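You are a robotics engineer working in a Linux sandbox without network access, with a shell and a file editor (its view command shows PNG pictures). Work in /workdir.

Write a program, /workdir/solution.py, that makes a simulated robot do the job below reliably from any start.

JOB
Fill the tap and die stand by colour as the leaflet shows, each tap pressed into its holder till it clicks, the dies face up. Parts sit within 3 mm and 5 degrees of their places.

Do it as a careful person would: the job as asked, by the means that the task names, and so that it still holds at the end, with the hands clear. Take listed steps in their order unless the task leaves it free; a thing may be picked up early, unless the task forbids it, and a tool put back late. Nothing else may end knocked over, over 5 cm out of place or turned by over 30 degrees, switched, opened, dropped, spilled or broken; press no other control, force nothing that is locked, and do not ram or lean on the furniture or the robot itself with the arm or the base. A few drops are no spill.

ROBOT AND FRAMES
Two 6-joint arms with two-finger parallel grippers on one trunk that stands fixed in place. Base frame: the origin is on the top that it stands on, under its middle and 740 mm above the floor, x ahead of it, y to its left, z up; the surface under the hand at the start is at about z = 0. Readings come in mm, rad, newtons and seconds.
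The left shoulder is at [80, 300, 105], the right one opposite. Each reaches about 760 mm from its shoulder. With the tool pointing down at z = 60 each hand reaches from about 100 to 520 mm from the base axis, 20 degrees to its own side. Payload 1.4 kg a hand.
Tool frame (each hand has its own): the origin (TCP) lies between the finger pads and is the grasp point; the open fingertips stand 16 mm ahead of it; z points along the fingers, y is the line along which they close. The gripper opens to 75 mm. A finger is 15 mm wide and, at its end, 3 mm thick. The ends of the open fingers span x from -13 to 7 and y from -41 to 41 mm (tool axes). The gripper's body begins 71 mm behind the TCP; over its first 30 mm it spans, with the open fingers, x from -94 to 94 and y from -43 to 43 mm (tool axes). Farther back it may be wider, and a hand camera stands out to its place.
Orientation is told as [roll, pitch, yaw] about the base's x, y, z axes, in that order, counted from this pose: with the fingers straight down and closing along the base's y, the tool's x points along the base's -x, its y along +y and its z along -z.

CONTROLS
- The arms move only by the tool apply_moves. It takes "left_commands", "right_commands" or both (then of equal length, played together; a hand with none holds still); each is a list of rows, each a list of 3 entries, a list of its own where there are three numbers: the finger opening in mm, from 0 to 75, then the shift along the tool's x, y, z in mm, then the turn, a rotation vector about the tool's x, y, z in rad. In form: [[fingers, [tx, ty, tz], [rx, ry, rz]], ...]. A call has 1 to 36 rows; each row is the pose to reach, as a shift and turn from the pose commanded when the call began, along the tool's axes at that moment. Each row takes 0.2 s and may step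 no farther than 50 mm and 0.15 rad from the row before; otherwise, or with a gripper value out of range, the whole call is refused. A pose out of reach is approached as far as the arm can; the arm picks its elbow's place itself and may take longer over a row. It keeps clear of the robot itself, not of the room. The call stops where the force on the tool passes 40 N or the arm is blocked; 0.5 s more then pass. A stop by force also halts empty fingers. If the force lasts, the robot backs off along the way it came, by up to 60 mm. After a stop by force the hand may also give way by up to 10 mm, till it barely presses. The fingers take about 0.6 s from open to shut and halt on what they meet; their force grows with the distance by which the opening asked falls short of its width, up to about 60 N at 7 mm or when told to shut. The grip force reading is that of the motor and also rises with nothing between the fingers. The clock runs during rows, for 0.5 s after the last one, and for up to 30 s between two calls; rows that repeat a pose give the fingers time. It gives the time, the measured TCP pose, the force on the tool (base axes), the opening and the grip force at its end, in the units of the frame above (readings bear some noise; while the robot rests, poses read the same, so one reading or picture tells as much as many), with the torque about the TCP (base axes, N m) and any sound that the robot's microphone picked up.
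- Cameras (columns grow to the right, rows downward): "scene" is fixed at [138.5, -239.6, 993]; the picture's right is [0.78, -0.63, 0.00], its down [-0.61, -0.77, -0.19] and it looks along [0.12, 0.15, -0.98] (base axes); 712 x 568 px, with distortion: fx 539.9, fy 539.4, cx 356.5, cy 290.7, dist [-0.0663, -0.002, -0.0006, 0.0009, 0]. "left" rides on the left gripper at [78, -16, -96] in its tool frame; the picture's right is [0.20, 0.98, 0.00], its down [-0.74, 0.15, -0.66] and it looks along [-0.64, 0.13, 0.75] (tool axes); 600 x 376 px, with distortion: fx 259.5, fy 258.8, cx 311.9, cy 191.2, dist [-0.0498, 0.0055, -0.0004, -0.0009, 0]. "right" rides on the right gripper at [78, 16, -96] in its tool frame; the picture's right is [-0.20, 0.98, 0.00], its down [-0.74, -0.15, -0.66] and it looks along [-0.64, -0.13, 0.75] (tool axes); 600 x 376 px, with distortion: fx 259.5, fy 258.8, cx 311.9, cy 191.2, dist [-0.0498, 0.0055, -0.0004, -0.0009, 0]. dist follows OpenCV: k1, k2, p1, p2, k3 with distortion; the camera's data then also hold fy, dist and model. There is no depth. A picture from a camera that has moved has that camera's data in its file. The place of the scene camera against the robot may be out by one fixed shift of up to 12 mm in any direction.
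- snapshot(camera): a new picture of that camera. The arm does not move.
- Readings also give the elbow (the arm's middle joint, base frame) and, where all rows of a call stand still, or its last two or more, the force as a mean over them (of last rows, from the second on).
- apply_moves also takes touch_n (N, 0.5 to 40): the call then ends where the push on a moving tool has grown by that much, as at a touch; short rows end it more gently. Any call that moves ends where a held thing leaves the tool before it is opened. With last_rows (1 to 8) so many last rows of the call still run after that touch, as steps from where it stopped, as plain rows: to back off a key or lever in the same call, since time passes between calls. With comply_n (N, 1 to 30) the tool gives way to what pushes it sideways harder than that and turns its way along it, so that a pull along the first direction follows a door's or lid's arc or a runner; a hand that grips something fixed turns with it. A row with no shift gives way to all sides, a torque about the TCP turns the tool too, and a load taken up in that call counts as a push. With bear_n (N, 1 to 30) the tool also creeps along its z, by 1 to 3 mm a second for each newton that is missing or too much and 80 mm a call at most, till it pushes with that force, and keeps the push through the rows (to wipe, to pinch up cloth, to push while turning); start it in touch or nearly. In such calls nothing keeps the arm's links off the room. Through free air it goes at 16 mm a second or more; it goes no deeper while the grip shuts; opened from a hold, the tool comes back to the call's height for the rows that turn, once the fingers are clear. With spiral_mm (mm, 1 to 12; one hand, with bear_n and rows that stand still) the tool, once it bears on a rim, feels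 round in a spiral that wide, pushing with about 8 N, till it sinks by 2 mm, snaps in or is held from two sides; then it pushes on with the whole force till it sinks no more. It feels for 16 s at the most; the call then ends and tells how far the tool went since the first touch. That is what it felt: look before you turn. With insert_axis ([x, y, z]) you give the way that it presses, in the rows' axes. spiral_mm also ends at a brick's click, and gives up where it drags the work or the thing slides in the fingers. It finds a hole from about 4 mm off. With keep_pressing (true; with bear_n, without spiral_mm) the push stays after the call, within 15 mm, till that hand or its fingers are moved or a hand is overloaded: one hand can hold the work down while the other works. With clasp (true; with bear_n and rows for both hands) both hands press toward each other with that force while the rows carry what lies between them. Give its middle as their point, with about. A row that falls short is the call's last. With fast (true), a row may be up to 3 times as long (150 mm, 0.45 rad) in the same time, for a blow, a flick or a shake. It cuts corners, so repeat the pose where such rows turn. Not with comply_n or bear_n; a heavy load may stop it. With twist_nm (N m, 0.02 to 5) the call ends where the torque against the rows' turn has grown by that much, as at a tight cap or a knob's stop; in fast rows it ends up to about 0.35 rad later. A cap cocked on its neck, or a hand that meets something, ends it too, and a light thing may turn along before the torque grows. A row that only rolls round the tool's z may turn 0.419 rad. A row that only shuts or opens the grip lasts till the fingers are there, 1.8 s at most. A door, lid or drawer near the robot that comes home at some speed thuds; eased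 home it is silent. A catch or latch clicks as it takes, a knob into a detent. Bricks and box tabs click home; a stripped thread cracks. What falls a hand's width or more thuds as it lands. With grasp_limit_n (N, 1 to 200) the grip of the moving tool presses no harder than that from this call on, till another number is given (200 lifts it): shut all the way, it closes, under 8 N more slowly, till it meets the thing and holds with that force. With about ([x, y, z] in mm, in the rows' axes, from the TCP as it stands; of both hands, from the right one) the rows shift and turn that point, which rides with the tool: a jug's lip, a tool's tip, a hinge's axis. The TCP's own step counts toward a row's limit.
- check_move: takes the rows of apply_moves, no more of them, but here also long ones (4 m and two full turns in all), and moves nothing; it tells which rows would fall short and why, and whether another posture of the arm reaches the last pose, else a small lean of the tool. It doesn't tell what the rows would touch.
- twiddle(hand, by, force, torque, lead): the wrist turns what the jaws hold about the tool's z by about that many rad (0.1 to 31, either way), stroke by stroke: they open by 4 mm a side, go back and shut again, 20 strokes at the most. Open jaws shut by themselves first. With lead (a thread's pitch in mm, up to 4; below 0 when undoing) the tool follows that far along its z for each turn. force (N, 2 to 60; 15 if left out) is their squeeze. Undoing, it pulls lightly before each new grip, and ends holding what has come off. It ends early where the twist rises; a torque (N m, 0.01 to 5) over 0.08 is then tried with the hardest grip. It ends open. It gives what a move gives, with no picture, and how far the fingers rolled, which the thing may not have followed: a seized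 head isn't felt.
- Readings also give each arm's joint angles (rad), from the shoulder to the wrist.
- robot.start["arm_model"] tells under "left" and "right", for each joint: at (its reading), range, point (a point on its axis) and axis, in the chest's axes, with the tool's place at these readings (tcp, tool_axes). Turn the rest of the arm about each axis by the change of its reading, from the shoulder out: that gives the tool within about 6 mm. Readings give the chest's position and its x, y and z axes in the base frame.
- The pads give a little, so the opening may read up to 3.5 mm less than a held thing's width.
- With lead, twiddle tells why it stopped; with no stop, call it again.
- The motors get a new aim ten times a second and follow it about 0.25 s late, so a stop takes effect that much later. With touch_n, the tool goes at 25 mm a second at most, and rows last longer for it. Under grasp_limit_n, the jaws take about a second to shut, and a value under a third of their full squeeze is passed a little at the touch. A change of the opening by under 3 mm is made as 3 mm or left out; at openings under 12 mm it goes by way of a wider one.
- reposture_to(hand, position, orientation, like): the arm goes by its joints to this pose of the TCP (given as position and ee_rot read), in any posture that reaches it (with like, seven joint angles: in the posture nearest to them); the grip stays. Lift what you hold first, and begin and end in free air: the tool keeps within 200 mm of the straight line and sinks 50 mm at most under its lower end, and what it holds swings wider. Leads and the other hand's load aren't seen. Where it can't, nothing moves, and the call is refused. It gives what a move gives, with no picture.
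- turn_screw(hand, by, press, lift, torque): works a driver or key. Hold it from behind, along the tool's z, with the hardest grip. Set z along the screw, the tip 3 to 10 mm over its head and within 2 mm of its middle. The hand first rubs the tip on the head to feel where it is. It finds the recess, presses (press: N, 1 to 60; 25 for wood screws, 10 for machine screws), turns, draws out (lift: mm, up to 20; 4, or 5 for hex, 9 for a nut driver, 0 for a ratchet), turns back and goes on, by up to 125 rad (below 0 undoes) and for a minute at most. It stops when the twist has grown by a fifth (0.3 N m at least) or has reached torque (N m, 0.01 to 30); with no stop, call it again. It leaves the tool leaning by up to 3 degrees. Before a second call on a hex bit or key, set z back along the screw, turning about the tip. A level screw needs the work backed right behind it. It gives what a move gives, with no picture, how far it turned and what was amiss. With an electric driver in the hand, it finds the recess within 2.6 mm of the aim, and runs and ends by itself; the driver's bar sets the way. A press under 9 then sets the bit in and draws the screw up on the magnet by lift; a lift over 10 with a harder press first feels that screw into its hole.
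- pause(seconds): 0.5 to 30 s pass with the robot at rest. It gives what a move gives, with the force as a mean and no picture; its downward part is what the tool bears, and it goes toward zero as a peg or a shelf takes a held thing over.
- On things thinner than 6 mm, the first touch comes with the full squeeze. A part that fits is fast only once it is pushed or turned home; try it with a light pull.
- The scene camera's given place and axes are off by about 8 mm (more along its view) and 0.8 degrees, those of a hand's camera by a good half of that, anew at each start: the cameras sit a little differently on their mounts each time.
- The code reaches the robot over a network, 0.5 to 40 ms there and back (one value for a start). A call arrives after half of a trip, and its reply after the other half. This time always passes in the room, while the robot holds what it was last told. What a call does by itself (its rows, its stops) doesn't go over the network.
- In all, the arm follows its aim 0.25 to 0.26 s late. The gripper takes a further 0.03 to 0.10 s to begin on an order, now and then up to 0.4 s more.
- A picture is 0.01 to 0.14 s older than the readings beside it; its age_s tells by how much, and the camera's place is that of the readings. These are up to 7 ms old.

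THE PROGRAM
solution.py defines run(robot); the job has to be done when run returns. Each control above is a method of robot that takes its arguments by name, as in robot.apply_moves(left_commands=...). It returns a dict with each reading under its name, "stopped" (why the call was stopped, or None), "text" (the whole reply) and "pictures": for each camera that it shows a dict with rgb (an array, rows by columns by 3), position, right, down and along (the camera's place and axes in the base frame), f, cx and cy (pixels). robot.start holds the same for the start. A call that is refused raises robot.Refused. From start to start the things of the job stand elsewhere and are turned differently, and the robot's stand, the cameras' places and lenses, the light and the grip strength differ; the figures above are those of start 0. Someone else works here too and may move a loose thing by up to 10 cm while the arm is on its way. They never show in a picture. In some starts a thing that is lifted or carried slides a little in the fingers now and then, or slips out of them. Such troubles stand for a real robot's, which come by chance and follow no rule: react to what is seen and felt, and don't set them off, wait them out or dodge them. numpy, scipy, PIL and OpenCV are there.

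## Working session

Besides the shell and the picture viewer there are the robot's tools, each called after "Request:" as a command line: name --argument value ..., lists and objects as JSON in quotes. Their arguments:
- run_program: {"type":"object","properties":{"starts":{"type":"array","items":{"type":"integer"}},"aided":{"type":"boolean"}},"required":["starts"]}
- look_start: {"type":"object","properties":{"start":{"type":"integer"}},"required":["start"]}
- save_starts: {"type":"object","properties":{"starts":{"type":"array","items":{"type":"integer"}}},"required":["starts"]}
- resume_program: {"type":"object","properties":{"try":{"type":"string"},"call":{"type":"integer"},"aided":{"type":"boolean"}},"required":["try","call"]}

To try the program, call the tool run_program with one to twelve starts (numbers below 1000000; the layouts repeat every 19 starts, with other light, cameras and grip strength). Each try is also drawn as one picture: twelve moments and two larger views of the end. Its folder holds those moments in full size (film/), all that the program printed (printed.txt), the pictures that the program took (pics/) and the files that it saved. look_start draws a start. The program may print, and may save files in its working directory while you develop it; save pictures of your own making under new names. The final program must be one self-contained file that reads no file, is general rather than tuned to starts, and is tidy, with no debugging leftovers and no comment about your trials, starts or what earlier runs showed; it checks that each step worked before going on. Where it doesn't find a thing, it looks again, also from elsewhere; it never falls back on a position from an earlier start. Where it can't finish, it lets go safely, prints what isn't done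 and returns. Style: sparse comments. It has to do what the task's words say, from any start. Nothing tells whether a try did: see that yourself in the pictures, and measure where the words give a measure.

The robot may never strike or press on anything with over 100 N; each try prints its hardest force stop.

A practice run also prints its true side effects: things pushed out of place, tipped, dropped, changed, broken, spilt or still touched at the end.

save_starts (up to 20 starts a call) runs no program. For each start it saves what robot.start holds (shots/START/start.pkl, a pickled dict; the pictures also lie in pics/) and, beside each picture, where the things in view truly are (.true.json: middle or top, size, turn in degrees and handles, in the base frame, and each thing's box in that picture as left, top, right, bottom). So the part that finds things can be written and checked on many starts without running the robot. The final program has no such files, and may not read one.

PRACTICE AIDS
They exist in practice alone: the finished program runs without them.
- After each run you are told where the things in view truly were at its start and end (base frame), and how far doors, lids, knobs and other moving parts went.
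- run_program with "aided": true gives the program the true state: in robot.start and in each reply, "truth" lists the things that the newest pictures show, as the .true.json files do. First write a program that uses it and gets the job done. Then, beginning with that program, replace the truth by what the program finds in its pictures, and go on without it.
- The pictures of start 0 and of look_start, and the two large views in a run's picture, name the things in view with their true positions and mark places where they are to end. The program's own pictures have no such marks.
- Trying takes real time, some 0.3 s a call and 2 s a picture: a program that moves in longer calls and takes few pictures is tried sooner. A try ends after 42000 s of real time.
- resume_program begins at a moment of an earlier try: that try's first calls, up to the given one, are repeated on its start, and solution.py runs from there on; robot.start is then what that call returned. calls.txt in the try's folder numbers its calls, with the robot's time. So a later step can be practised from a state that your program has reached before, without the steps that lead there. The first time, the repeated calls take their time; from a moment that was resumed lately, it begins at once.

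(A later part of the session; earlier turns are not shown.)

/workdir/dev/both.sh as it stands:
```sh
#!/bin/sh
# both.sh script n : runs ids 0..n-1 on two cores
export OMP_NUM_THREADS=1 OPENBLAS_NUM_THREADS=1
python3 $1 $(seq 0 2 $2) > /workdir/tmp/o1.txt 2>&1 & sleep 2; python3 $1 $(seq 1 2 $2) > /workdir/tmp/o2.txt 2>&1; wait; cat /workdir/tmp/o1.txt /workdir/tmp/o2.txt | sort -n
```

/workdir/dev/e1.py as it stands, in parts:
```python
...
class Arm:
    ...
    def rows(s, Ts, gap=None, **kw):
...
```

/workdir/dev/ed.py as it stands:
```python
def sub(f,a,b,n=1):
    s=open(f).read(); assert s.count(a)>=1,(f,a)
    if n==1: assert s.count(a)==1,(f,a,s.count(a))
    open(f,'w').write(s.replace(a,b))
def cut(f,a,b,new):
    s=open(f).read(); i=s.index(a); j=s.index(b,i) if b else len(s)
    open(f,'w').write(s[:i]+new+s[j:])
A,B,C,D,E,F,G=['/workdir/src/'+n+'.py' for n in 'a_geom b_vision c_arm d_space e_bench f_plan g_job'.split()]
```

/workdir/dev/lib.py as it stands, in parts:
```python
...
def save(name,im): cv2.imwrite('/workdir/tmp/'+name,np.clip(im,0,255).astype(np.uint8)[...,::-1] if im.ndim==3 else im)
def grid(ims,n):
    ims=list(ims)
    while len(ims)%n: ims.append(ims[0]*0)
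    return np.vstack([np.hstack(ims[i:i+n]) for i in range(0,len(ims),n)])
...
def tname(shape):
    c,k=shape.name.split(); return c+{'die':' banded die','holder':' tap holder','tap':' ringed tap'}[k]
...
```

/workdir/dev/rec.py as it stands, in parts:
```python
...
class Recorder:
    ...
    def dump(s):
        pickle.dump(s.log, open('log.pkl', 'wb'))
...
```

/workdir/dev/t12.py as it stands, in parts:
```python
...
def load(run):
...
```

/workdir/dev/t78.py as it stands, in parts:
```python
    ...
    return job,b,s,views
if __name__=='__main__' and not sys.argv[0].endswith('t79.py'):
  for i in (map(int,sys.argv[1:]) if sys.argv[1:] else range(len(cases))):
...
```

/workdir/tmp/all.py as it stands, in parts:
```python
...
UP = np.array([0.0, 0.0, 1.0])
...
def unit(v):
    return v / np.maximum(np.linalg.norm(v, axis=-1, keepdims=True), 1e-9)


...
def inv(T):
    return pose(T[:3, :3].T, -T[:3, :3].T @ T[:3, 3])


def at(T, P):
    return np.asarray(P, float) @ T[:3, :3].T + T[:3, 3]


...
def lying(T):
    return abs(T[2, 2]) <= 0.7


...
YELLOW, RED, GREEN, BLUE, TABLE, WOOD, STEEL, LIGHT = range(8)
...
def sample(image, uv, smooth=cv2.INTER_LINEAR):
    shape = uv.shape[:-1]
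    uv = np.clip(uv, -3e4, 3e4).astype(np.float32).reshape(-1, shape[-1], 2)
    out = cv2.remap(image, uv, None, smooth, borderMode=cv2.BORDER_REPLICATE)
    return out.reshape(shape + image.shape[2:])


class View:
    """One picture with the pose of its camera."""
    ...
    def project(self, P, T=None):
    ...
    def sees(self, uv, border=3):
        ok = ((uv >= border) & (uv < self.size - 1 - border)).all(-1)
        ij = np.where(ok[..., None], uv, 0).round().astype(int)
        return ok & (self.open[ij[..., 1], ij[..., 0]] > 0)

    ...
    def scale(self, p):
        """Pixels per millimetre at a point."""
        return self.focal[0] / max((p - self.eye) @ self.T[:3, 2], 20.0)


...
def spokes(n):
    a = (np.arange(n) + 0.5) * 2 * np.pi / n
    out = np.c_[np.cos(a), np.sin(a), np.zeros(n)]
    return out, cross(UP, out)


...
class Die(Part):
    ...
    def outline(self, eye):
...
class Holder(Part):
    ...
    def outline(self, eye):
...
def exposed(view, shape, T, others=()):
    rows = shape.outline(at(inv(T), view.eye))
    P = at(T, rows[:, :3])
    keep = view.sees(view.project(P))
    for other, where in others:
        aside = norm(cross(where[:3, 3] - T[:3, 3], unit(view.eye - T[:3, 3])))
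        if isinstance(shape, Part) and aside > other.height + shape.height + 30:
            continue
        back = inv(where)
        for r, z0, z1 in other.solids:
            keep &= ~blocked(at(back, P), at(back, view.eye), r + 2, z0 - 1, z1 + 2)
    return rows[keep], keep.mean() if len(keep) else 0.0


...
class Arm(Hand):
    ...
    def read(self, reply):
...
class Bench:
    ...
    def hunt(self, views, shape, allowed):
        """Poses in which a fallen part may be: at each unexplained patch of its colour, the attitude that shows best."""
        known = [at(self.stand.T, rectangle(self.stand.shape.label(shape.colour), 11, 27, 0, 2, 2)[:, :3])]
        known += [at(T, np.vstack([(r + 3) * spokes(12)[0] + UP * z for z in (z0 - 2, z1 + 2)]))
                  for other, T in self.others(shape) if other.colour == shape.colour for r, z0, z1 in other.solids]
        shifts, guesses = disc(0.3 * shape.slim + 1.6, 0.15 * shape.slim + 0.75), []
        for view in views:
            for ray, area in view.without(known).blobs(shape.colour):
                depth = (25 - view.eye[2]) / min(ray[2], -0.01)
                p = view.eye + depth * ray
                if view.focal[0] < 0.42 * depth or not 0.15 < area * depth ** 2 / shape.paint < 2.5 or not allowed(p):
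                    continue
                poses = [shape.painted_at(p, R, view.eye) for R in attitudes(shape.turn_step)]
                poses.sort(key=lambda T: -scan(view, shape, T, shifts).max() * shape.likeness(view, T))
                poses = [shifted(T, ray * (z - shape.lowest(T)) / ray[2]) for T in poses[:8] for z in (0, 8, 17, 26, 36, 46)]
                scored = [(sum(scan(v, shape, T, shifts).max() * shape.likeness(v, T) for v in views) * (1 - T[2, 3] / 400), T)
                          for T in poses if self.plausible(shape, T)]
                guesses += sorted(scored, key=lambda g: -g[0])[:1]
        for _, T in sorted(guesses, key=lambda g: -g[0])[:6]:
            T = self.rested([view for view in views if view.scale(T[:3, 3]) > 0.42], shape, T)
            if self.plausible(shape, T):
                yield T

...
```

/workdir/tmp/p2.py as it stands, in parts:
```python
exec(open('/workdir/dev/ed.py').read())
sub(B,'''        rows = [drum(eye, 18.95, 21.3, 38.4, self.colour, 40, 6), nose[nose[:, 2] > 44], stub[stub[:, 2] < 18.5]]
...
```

View /workdir/tmp/a.png

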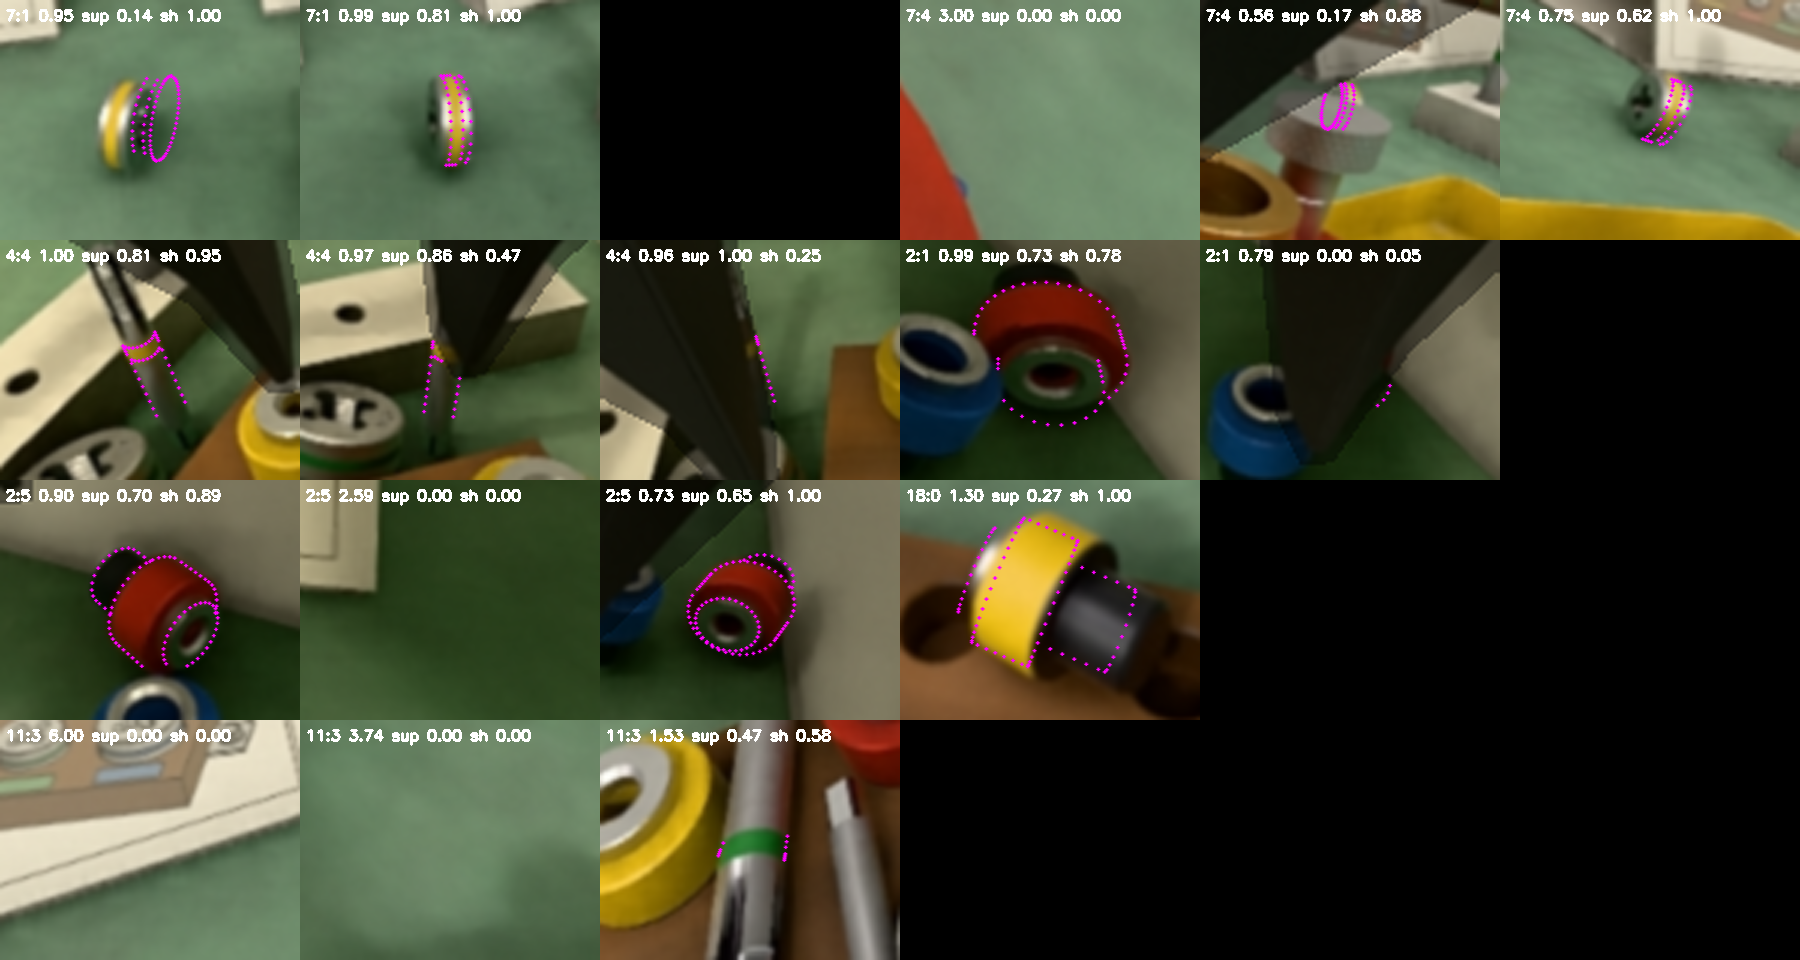

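```bash
cd /workdir && cat > tmp/p3.py <<'E'
exec(open('/workdir/dev/ed.py').read())
sub(B,'''    rows = shape.outline(at(inv(T), view.eye))
    P = at(T, rows[:, :3])
''','''    rows = shape.outline(at(inv(T), view.eye))
    if lying(T):
        # Steel faces on edge mirror the bench.
        rows[(rows[:, 9] >= STEEL) & (rows[:, 10] > 0), 10] = 0
    P = at(T, rows[:, :3])
''')
E
python3 tmp/p3.py && sh dev/both.sh dev/t78.py 20; ls runs | tail -30; grep -n "die.*(yaw\|DROP.*die\|found" runs/030_start407/notes.txt runs/030_start406/notes.txt | cut -c1-140
```

```text
0 404 red die [312. 147.   7.] 0 | 0.51 1.09 1.71 1.66 | 1s
1 404 green die [376.  20.  15.] 18 | 0.23 0.66 0.88 X-0.05 0.78 X-0.04 | 4s
2 404 red holder [ 484. -417.   19.] 90 | 0.51 0.51 0.20 0.26 0.26 0.25 | 7s
3 404 blue holder [ 417. -323.   19.] 71 | 0.35 0.75 1.22 1.32 1.34 0.57 | 10s
4 404 yellow tap [413.  15.  44.] 0 | (0.33 t29 z-3) 0.35 0.37 X0.41 X0.47 0.17 | 11s
5 404 green tap [ 449. -154.   27.] 68 | (0.11 t88 z-18) 0.40 0.40 0.41 0.88 0.97 | 10s
6 405 red die [ 327. -106.    7.] 0 | 0.45 1.01 1.67 1.84 | 1s
7 405 yellow die [ 505. -109.   15.] 90 | 0.21 0.57 0.30 X0.09 0.12 0.36 | 5s
8 405 red holder [ 398. -361.   40.] 41 | (0.14 t59 z0) 1.00 1.54 (0.47 t56 z1) | 6s
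9 405 blue holder [ 400. -591.   19.] 90 | 0.37 0.72 1.01 1.13 | 4s
10 405 yellow tap [ 358. -340.   31.] 90 | X0.05 X0.13 0.46 X0.06 0.24 0.62 | 13s
11 405 green tap [ 382. -321.   34.] 88 | X0.00 X0.00 X0.00 (0.00 t50 z7) (0.00 t16 z33) 0.31 | 3s
12 406 yellow die [345.   8.   6.] 0 | 0.27 0.68 1.24 1.17 | 2s
13 406 red die [303.  13.   7.] 180 | 0.23 0.62 0.95 1.07 | 0s
14 406 yellow holder [359. -62.  19.] 90 | 0.24 0.53 0.47 0.37 0.49 0.46 | 7s
15 406 red holder [ 298. -111.   40.] 41 | 0.19 0.77 0.89 1.01 0.88 | 8s
16 407 green die [ 451. -266.    9.] 180 | 0.22 0.78 1.44 1.80 | 0s
17 407 blue die [281. 299.  27.] 149 | - X-0.04 X-0.01 - - X-0.05 | 1s
18 407 yellow holder [ 358. -154.   45.] 90 | (-0.05 t52 z-15) 0.64 0.66 0.40 (-0.07 t65 z1) X0.05 | 4s
19 407 red holder [ 507. -196.   23.] 180 | 0.21 0.53 0.43 X0.22 X0.64 X0.64 | 5s
20 407 blue tap [ 327. -235.   34.] 91 | X0.04 0.74 1.26 1.20 0.83 0.67 | 20s
021_start288
021_start289
021_start290
022_start292
022_start293
022_start294
022_start299
023_start300
023_start301
023_start302
023_start303
024_start300
025_start295
025_start297
025_start298
025_start319
026_start285
026_start311
026_start319
026_start321
027_start400
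027_start401
027_start402
027_start403
028_start402
029_start402
030_start404
030_start405
030_start406
030_start407
runs/030_start407/notes.txt:1:  42 yellow die left (yaw 8 tilt 0) 6.1 [291.5 -44.7  22. ]
runs/030_start407/notes.txt:38:  74 red die left (yaw 28 tilt 10) 7.9 [ 292.4 -109.3   22. ]
runs/030_start407/notes.txt:68: 101 green die left (yaw -8 tilt 40) 9.5 [105. -90.   0.]
runs/030_start407/notes.txt:76: 112 DROP green die 30 36
runs/030_start407/notes.txt:82: 124   found [ 449.8 -257.1    9. ] 0
runs/030_start407/notes.txt:84: 124 green die right (yaw 42 tilt 10) 3.3 [ 293.6 -176.2   22. ]
runs/030_start407/notes.txt:116: 152 blue die right (yaw 23 tilt 0) 5.4 [ 294.8 -248.1   22. ]
runs/030_start407/notes.txt:124: 163 DROP blue die 12 36
runs/030_start407/notes.txt:379: 677   found [ 533.7 -195.    18.9] 90
runs/030_start407/notes.txt:579: 965   found [ 325.5 -229.4   34.1] 93
runs/030_start407/notes.txt:694:1270   found [ 466.1 -121.3   22.4] 180
runs/030_start407/notes.txt:764:1412   found [ 325.  -229.    34.1] 92
runs/030_start407/notes.txt:772:1424   found [ 325.  -228.7   36. ] 89
runs/030_start406/notes.txt:1:  42 yellow die left (yaw 1 tilt 10) 4.0 [237.9 -50.   22. ]
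runs/030_start406/notes.txt:9:  54 DROP yellow die 14 20
runs/030_start406/notes.txt:15:  64   found [335.8   5.6   5.5] 0
runs/030_start406/notes.txt:17:  64 red die left (yaw 19 tilt -10) 10.3 [ 236.9 -114.9   22. ]
runs/030_start406/notes.txt:28:  78 DROP red die 30 36
runs/030_start406/notes.txt:34:  88   found [295.1  13.3   7. ] 0
runs/030_start406/notes.txt:36:  88 green die left (yaw -37 tilt 27) 10.8 [390. -60.   0.]
runs/030_start406/notes.txt:48: 108 green die right (yaw 96 tilt 10) 4.0 [ 235.9 -181.8   22. ]
runs/030_start406/notes.txt:77: 140 blue die left (yaw 137 tilt -10) 18.0 [105. -75.   0.]
runs/030_start406/notes.txt:86: 170 blue die left (yaw -106 tilt 20) 17.4 [390. -60.   0.]
runs/030_start406/notes.txt:92: 181   found [143.7  -6.9  11. ] 0
runs/030_start406/notes.txt:94: 182 blue die right (yaw -45 tilt -10) 18.0 [ 235.4 -253.9   22. ]
runs/030_start406/notes.txt:146: 247   found [350.  -61.8  18.9] 90
runs/030_start406/notes.txt:164: 272   found [ 288.6 -111.3   40.5] 41
runs/030_start406/notes.txt:333: 485   found [358.9 155.6  18.6] 73
runs/030_start406/notes.txt:417: 587   found [345.5  -3.1  21.2] 90
runs/030_start406/notes.txt:466: 646   found [ 398.9 -100.4    8.1] 89
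runs/030_start406/notes.txt:610: 807   found [397.3 -67.6   8.1] 89
runs/030_start406/notes.txt:616: 817   found [397.7 -67.1   8.1] 89
runs/030_start406/notes.txt:683: 937   found [ 296.5 -182.2   84. ] 0
```

```bash
cd /workdir && cat > tmp/p4.py <<'E'
exec(open('/workdir/dev/ed.py').read())
sub(E,"for T in poses[:8] for z in","for T in poses[:12] for z in")
sub(E,"guesses += sorted(scored, key=lambda g: -g[0])[:1]","guesses += sorted(scored, key=lambda g: -g[0])[:6]")
sub(E,"for _, T in sorted(guesses, key=lambda g: -g[0])[:6]:","for _, T in sorted(guesses, key=lambda g: -g[0])[:20]:")
E
python3 tmp/p4.py && sh dev/both.sh dev/t78.py 20
```

```text
0 404 red die [312. 147.   7.] 0 | 0.51 1.09 1.71 1.66 | 2s
1 404 green die [376.  20.  15.] 18 | 0.24 0.68 0.92 0.78 0.80 X0.00 | 9s
2 404 red holder [ 484. -417.   19.] 90 | 0.52 0.51 (0.23 t93 z21) 0.26 0.26 0.25 | 12s
3 404 blue holder [ 417. -323.   19.] 71 | 0.35 0.75 1.22 1.32 1.34 0.60 | 17s
4 404 yellow tap [413.  15.  44.] 0 | (0.33 t29 z-3) 0.35 0.37 X0.41 X0.47 0.17 | 13s
5 404 green tap [ 449. -154.   27.] 68 | 0.21 0.41 0.42 0.45 0.89 0.99 | 14s
6 405 red die [ 327. -106.    7.] 0 | 0.45 1.01 1.67 1.84 | 2s
7 405 yellow die [ 505. -109.   15.] 90 | 0.31 0.59 X0.15 X0.11 0.15 0.43 | 9s
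8 405 red holder [ 398. -361.   40.] 41 | 0.50 1.00 1.55 1.60 | 11s
9 405 blue holder [ 400. -591.   19.] 90 | 0.37 0.72 1.03 1.14 | 9s
10 405 yellow tap [ 358. -340.   31.] 90 | X0.30 X0.13 0.46 (0.12 t50 z26) X0.25 0.62 | 19s
11 405 green tap [ 382. -321.   34.] 88 | X0.00 X0.00 X0.00 (0.01 t54 z12) 0.40 0.32 | 6s
12 406 yellow die [345.   8.   6.] 0 | 0.27 0.68 1.24 1.17 | 5s
13 406 red die [303.  13.   7.] 180 | 0.23 0.62 0.95 1.07 | 0s
14 406 yellow holder [359. -62.  19.] 90 | 0.27 0.55 0.48 0.37 0.51 0.46 | 16s
15 406 red holder [ 298. -111.   40.] 41 | 0.37 0.78 0.89 1.01 1.29 | 16s
16 407 green die [ 451. -266.    9.] 180 | 0.22 0.78 1.44 1.80 | 2s
17 407 blue die [281. 299.  27.] 149 | - X-0.01 X0.02 - - X-0.01 | 3s
18 407 yellow holder [ 358. -154.   45.] 90 | (-0.03 t52 z-13) 0.68 0.68 0.46 0.46 X0.05 | 9s
19 407 red holder [ 507. -196.   23.] 180 | 0.21 0.53 0.43 X0.25 X0.69 X0.69 | 11s
20 407 blue tap [ 327. -235.   34.] 91 | 0.40 0.76 1.26 1.22 0.86 0.71 | 29s
```

```bash
cd /workdir && export OMP_NUM_THREADS=1 OPENBLAS_NUM_THREADS=1 && cat > dev/t83.py <<'E'
exec(open('/workdir/dev/lib.py').read())
# die faces as seen in logged runs: polar strips
out=[]
shapes={s.name:s for s in [Die(c) for c in range(4)]}
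for d in sorted(sum((glob.glob('/workdir/runs/'+r+'*') for r in sys.argv[1:]),[])):
    try: log=pickle.load(open(d+'/log.pkl','rb')); sh=pickle.load(open(d+'/shown.pkl','rb'))
    except Exception: continue
    for n,tag,VT,items in sh:
        if tag not in('spot','gripped','seat','seated') or items[0][0] not in shapes or log[n][0]!='snapshot': continue
        cam=log[n][1]['camera']; s=shapes[items[0][0]]
        tr=[t for t in log[n][2].get('truth') or [] if t['name']==tname(s)]
        if not tr: continue
        out.append(dict(run=d[-12:],n=n,tag=tag,name=s.name,pic=log[n][2]['pictures'][cam],VT=VT,T=items[0][1],tilt=tr[0]['tilt']))
pickle.dump(out,open('/workdir/tmp/faces.pkl','wb'))
import collections
print(len(out),collections.Counter((o['name'],o['tag'],o['tilt']>90) for o in out))
E
python3 dev/t83.py 020 021 022 023 025 026 028 030
```

```text
1182 Counter({('yellow die', 'spot', False): 169, ('green die', 'spot', False): 148, ('blue die', 'spot', False): 138, ('red die', 'spot', False): 92, ('yellow die', 'seat', False): 71, ('red die', 'seat', False): 68, ('green die', 'seat', False): 61, ('blue die', 'seat', False): 59, ('blue die', 'seated', False): 57, ('yellow die', 'gripped', False): 54, ('red die', 'seated', False): 50, ('yellow die', 'seated', False): 47, ('green die', 'gripped', False): 45, ('green die', 'seated', False): 45, ('blue die', 'gripped', False): 41, ('red die', 'gripped', False): 27, ('green die', 'spot', True): 3, ('green die', 'seat', True): 3, ('green die', 'seated', True): 3, ('green die', 'gripped', True): 1})
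```

```bash
cd /workdir && export OMP_NUM_THREADS=1 OPENBLAS_NUM_THREADS=1 && cat > dev/t84.py <<'E'
exec(open('/workdir/dev/lib.py').read())
F=pickle.load(open('/workdir/tmp/faces.pkl','rb')); shapes={s.name:s for s in [Die(c) for c in range(4)]}
def face(o,n=140):
    s=shapes[o['name']]; v=View(o['pic']); v.T=o['VT']; g=np.linspace(-1.1,1.1,n)*s.radius
    P=np.stack(np.meshgrid(g,-g,[s.height]),-1)[:,:,0]
    im=sample(np.asarray(o['pic']['rgb'],np.float32),v.project(at(o['T'],P)),cv2.INTER_CUBIC).clip(0,255).astype(np.uint8).copy()
    cv2.putText(im,'%s %.1f'%(o['tag'][:6],v.scale(o['T'][:3,3])),(2,10),0,0.35,(255,255,0),1); return im
if __name__=='__main__' and sys.argv[0].endswith('t84.py'):
    r=np.random.default_rng(1); ims=[face(o) for o in F if o['tilt']>90]; ims+=[ims[0]*0]*2
    for nm in shapes:
        for tags in (('spot',),('gripped','seated')):
            L=[o for o in F if o['name']==nm and o['tag'] in tags and o['tilt']<90]
            ims+=[face(L[i]) for i in r.choice(len(L),12,replace=False)]
    save('a.png',grid(ims,12))
E
python3 dev/t84.py
```

```text
(no output)
```

View /workdir/tmp/a.png

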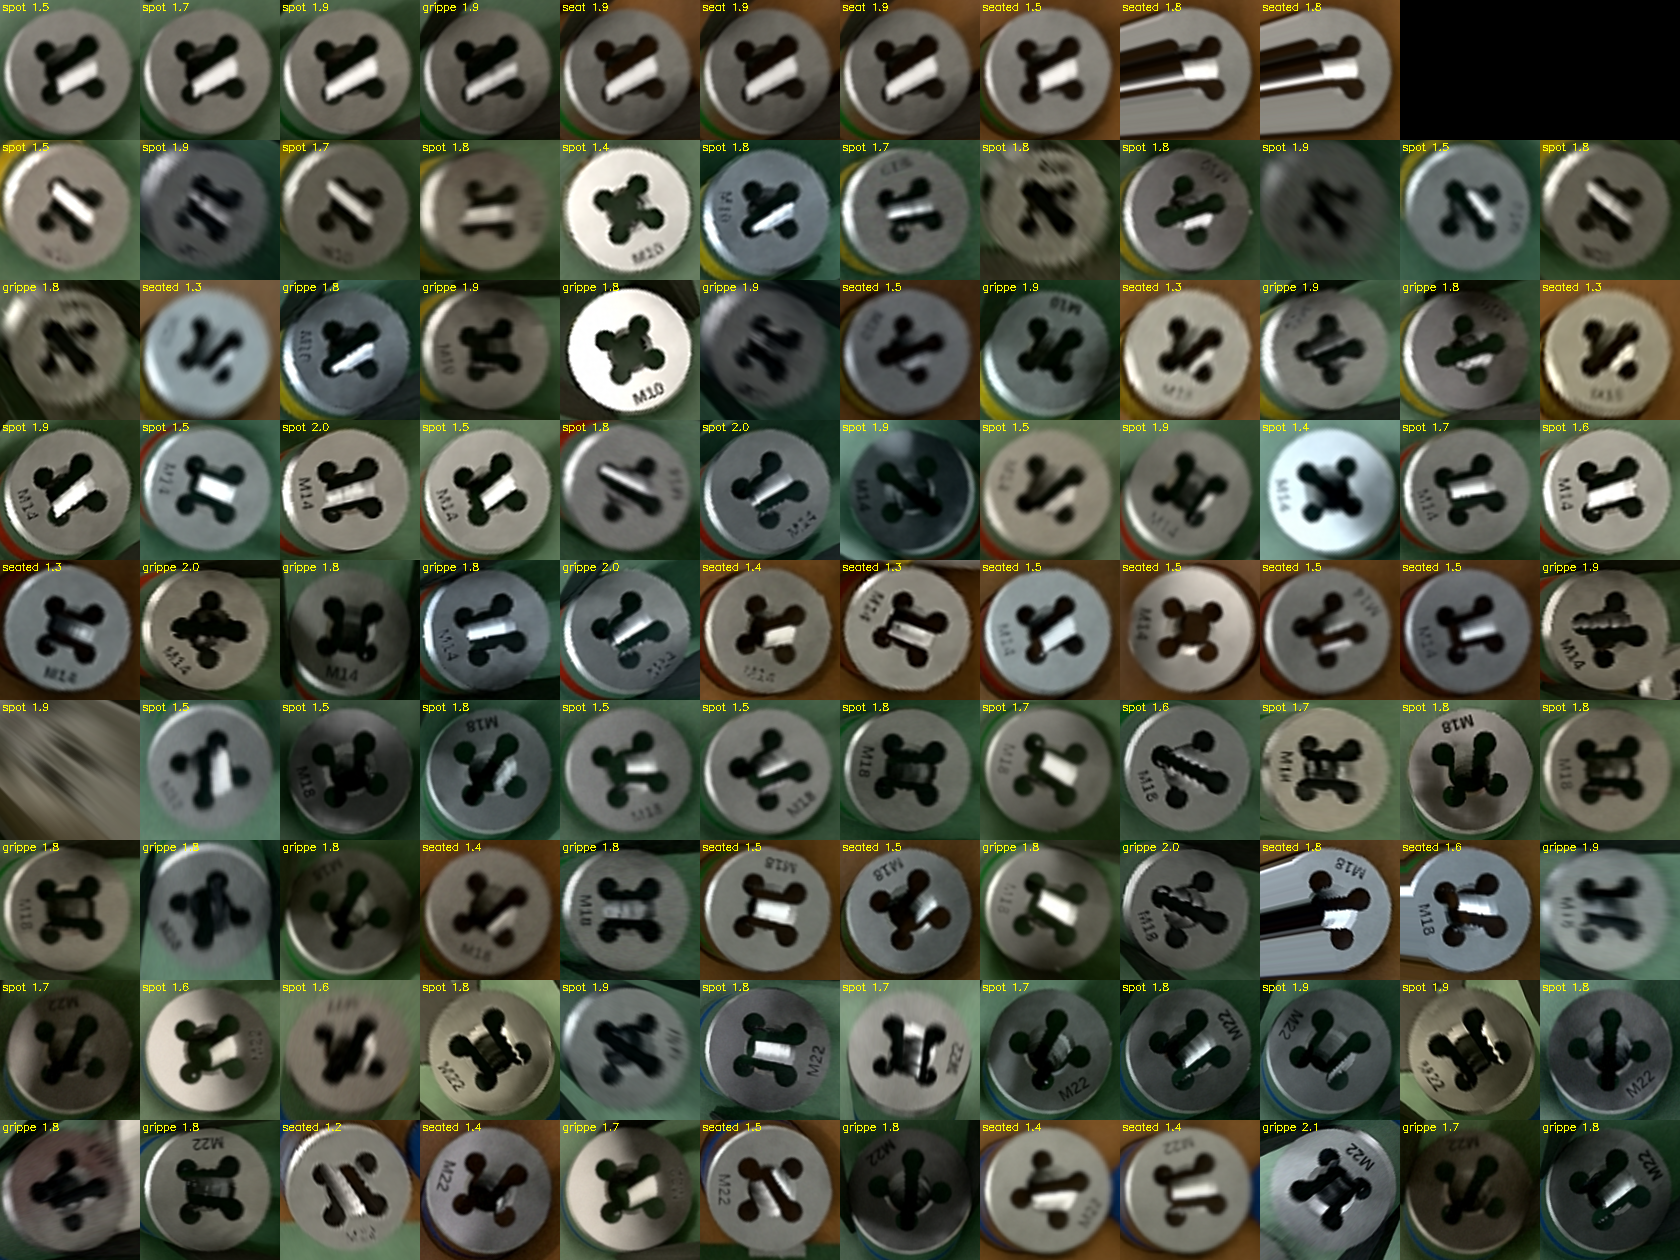

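```bash
cd /workdir && export OMP_NUM_THREADS=1 OPENBLAS_NUM_THREADS=1 && cat > dev/t85.py <<'E'
exec(open('/workdir/dev/t84.py').read())
def profile(s,v,T,lo,hi,k):
    radii=np.linspace(0.5,0.96,24)*s.radius
    P=spokes(144)[0][:,None]*radii[:,None]+UP*s.height
    uv=v.project(at(T,P)); light=sample(v.maps[LIGHT],uv)
    dark=cv2.morphologyEx(np.vstack([light]*3),cv2.MORPH_BLACKHAT,np.ones((1,k)))[144:288]
    f=ndimage.uniform_filter1d(dark[:,lo:hi].mean(1),13,mode='wrap')
    return f,v.sees(uv).all()
V=[]
for o in F:
    v=View(o['pic']); v.T=o['VT']; s=shapes[o['name']]; e=at(inv(o['T']),v.eye)-UP*s.height
    V.append((o,v,s,np.degrees(np.arcsin(unit(e)[2]))))
for lo,hi,k in ((8,17,15),(8,17,19),(9,16,17),(8,16,13)):
    R=[]
    for o,v,s,slope in V:
        f,ok=profile(s,v,o['T'],lo,hi,k)
        if not ok: continue
        q=f.reshape(4,36); g=(q-np.median(q,0)).ravel(); i=g.argmax()
        far=np.abs((np.arange(144)-i+72)%144-72)>17
        R.append((s.colour,o['tilt']>90,slope,v.scale(o['T'][:3,3]),g[i],g[far].max(),o['tag']=='gripped' or o['tag']=='seat'))
    R=np.array(R,float); print(lo,hi,k,'flipped',R[R[:,1]>0,4].round(3))
    for c in range(4):
        m=(R[:,0]==c)&(R[:,1]==0)&(R[:,2]>38)&(R[:,6]==0)
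        np.set_printoptions(precision=3)
        print('  ',c,m.sum(),'pos',np.percentile(R[m,4],[0,2,10,50]),'neg',np.percentile(R[m,5],[50,90,98,100]))
E
python3 dev/t85.py
```

```text
bash:  3258 Killed                     python3 dev/t85.py
```

```bash
cd /workdir && export OMP_NUM_THREADS=1 OPENBLAS_NUM_THREADS=1 && python3 - <<'E'
exec(open('/workdir/dev/ed.py').read())
sub('/workdir/dev/t85.py',"    V.append((o,v,s,","    v.maps={LIGHT:v.maps[LIGHT].copy()}; v.rgb=None; o['pic']=None\n    V.append((o,v,s,")
E
python3 dev/t85.py
```

```text
8 17 15 flipped [0.01 0.01 0.05 0.06 0.04 0.05 0.05 0.01]
   0 128 pos [0.    0.002 0.008 0.126] neg [0.007 0.03  0.052 0.11 ]
   1 117 pos [0.006 0.024 0.064 0.18 ] neg [0.006 0.017 0.027 0.143]
   2 115 pos [0.01  0.016 0.12  0.271] neg [0.007 0.03  0.096 0.141]
   3 126 pos [0.012 0.089 0.176 0.353] neg [0.008 0.031 0.063 0.079]
8 17 19 flipped [0.011 0.011 0.026 0.078 0.077 0.071 0.063 0.012]
   0 128 pos [0.004 0.005 0.008 0.132] neg [0.007 0.03  0.053 0.232]
   1 117 pos [0.008 0.03  0.065 0.189] neg [0.006 0.015 0.029 0.128]
   2 115 pos [0.007 0.018 0.132 0.281] neg [0.009 0.03  0.096 0.147]
   3 126 pos [0.013 0.088 0.163 0.353] neg [0.011 0.044 0.07  0.082]
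9 16 17 flipped [0.008 0.007 0.026 0.033 0.039 0.039 0.036 0.011]
   0 128 pos [0.    0.003 0.01  0.145] neg [0.008 0.032 0.054 0.194]
   1 117 pos [0.007 0.027 0.07  0.203] neg [0.007 0.018 0.028 0.194]
   2 115 pos [0.011 0.02  0.134 0.307] neg [0.009 0.03  0.107 0.154]
   3 126 pos [0.014 0.087 0.175 0.365] neg [0.01  0.039 0.068 0.083]
8 16 13 flipped [0.007 0.003 0.048 0.058 0.047 0.054 0.05  0.009]
   0 128 pos [0.    0.003 0.007 0.119] neg [0.007 0.025 0.041 0.058]
   1 117 pos [0.006 0.027 0.067 0.18 ] neg [0.006 0.014 0.02  0.066]
   2 115 pos [0.01  0.016 0.119 0.278] neg [0.006 0.022 0.056 0.111]
   3 126 pos [0.01  0.084 0.174 0.343] neg [0.007 0.022 0.045 0.07 ]
```

```bash
cd /workdir && export OMP_NUM_THREADS=1 OPENBLAS_NUM_THREADS=1 && cat > dev/t86.py <<'E'
exec(open('/workdir/dev/t84.py').read())
exec(open('/workdir/dev/t85.py').read().split('\n',1)[1].split('V=[]')[0])
L=[]
for o in F:
    if o['tag'] not in('spot','seated') or o['tilt']>90: continue
    v=View(o['pic']); v.T=o['VT']; s=shapes[o['name']]; e=at(inv(o['T']),v.eye)-UP*s.height; slope=np.degrees(np.arcsin(unit(e)[2]))
    f,ok=profile(s,v,o['T'],8,16,13)
    if not ok or slope<38: continue
    q=f.reshape(4,36); g=(q-np.median(q,0)).ravel(); i=g.argmax(); far=np.abs((np.arange(144)-i+72)%144-72)>17
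    L.append((g[i],g[far].max(),slope,o))
ims=[]
for g,n,slope,o in sorted(L,key=lambda l:l[0])[:48]+sorted(L,key=lambda l:-l[1])[:12]:
    im=face(o); cv2.putText(im,'%.3f %.3f %d'%(g,n,slope),(2,135),0,0.4,(255,255,0),1); ims.append(im)
save('a.png',grid(ims,12))
E
python3 dev/t86.py
```

```text
(no output)
```

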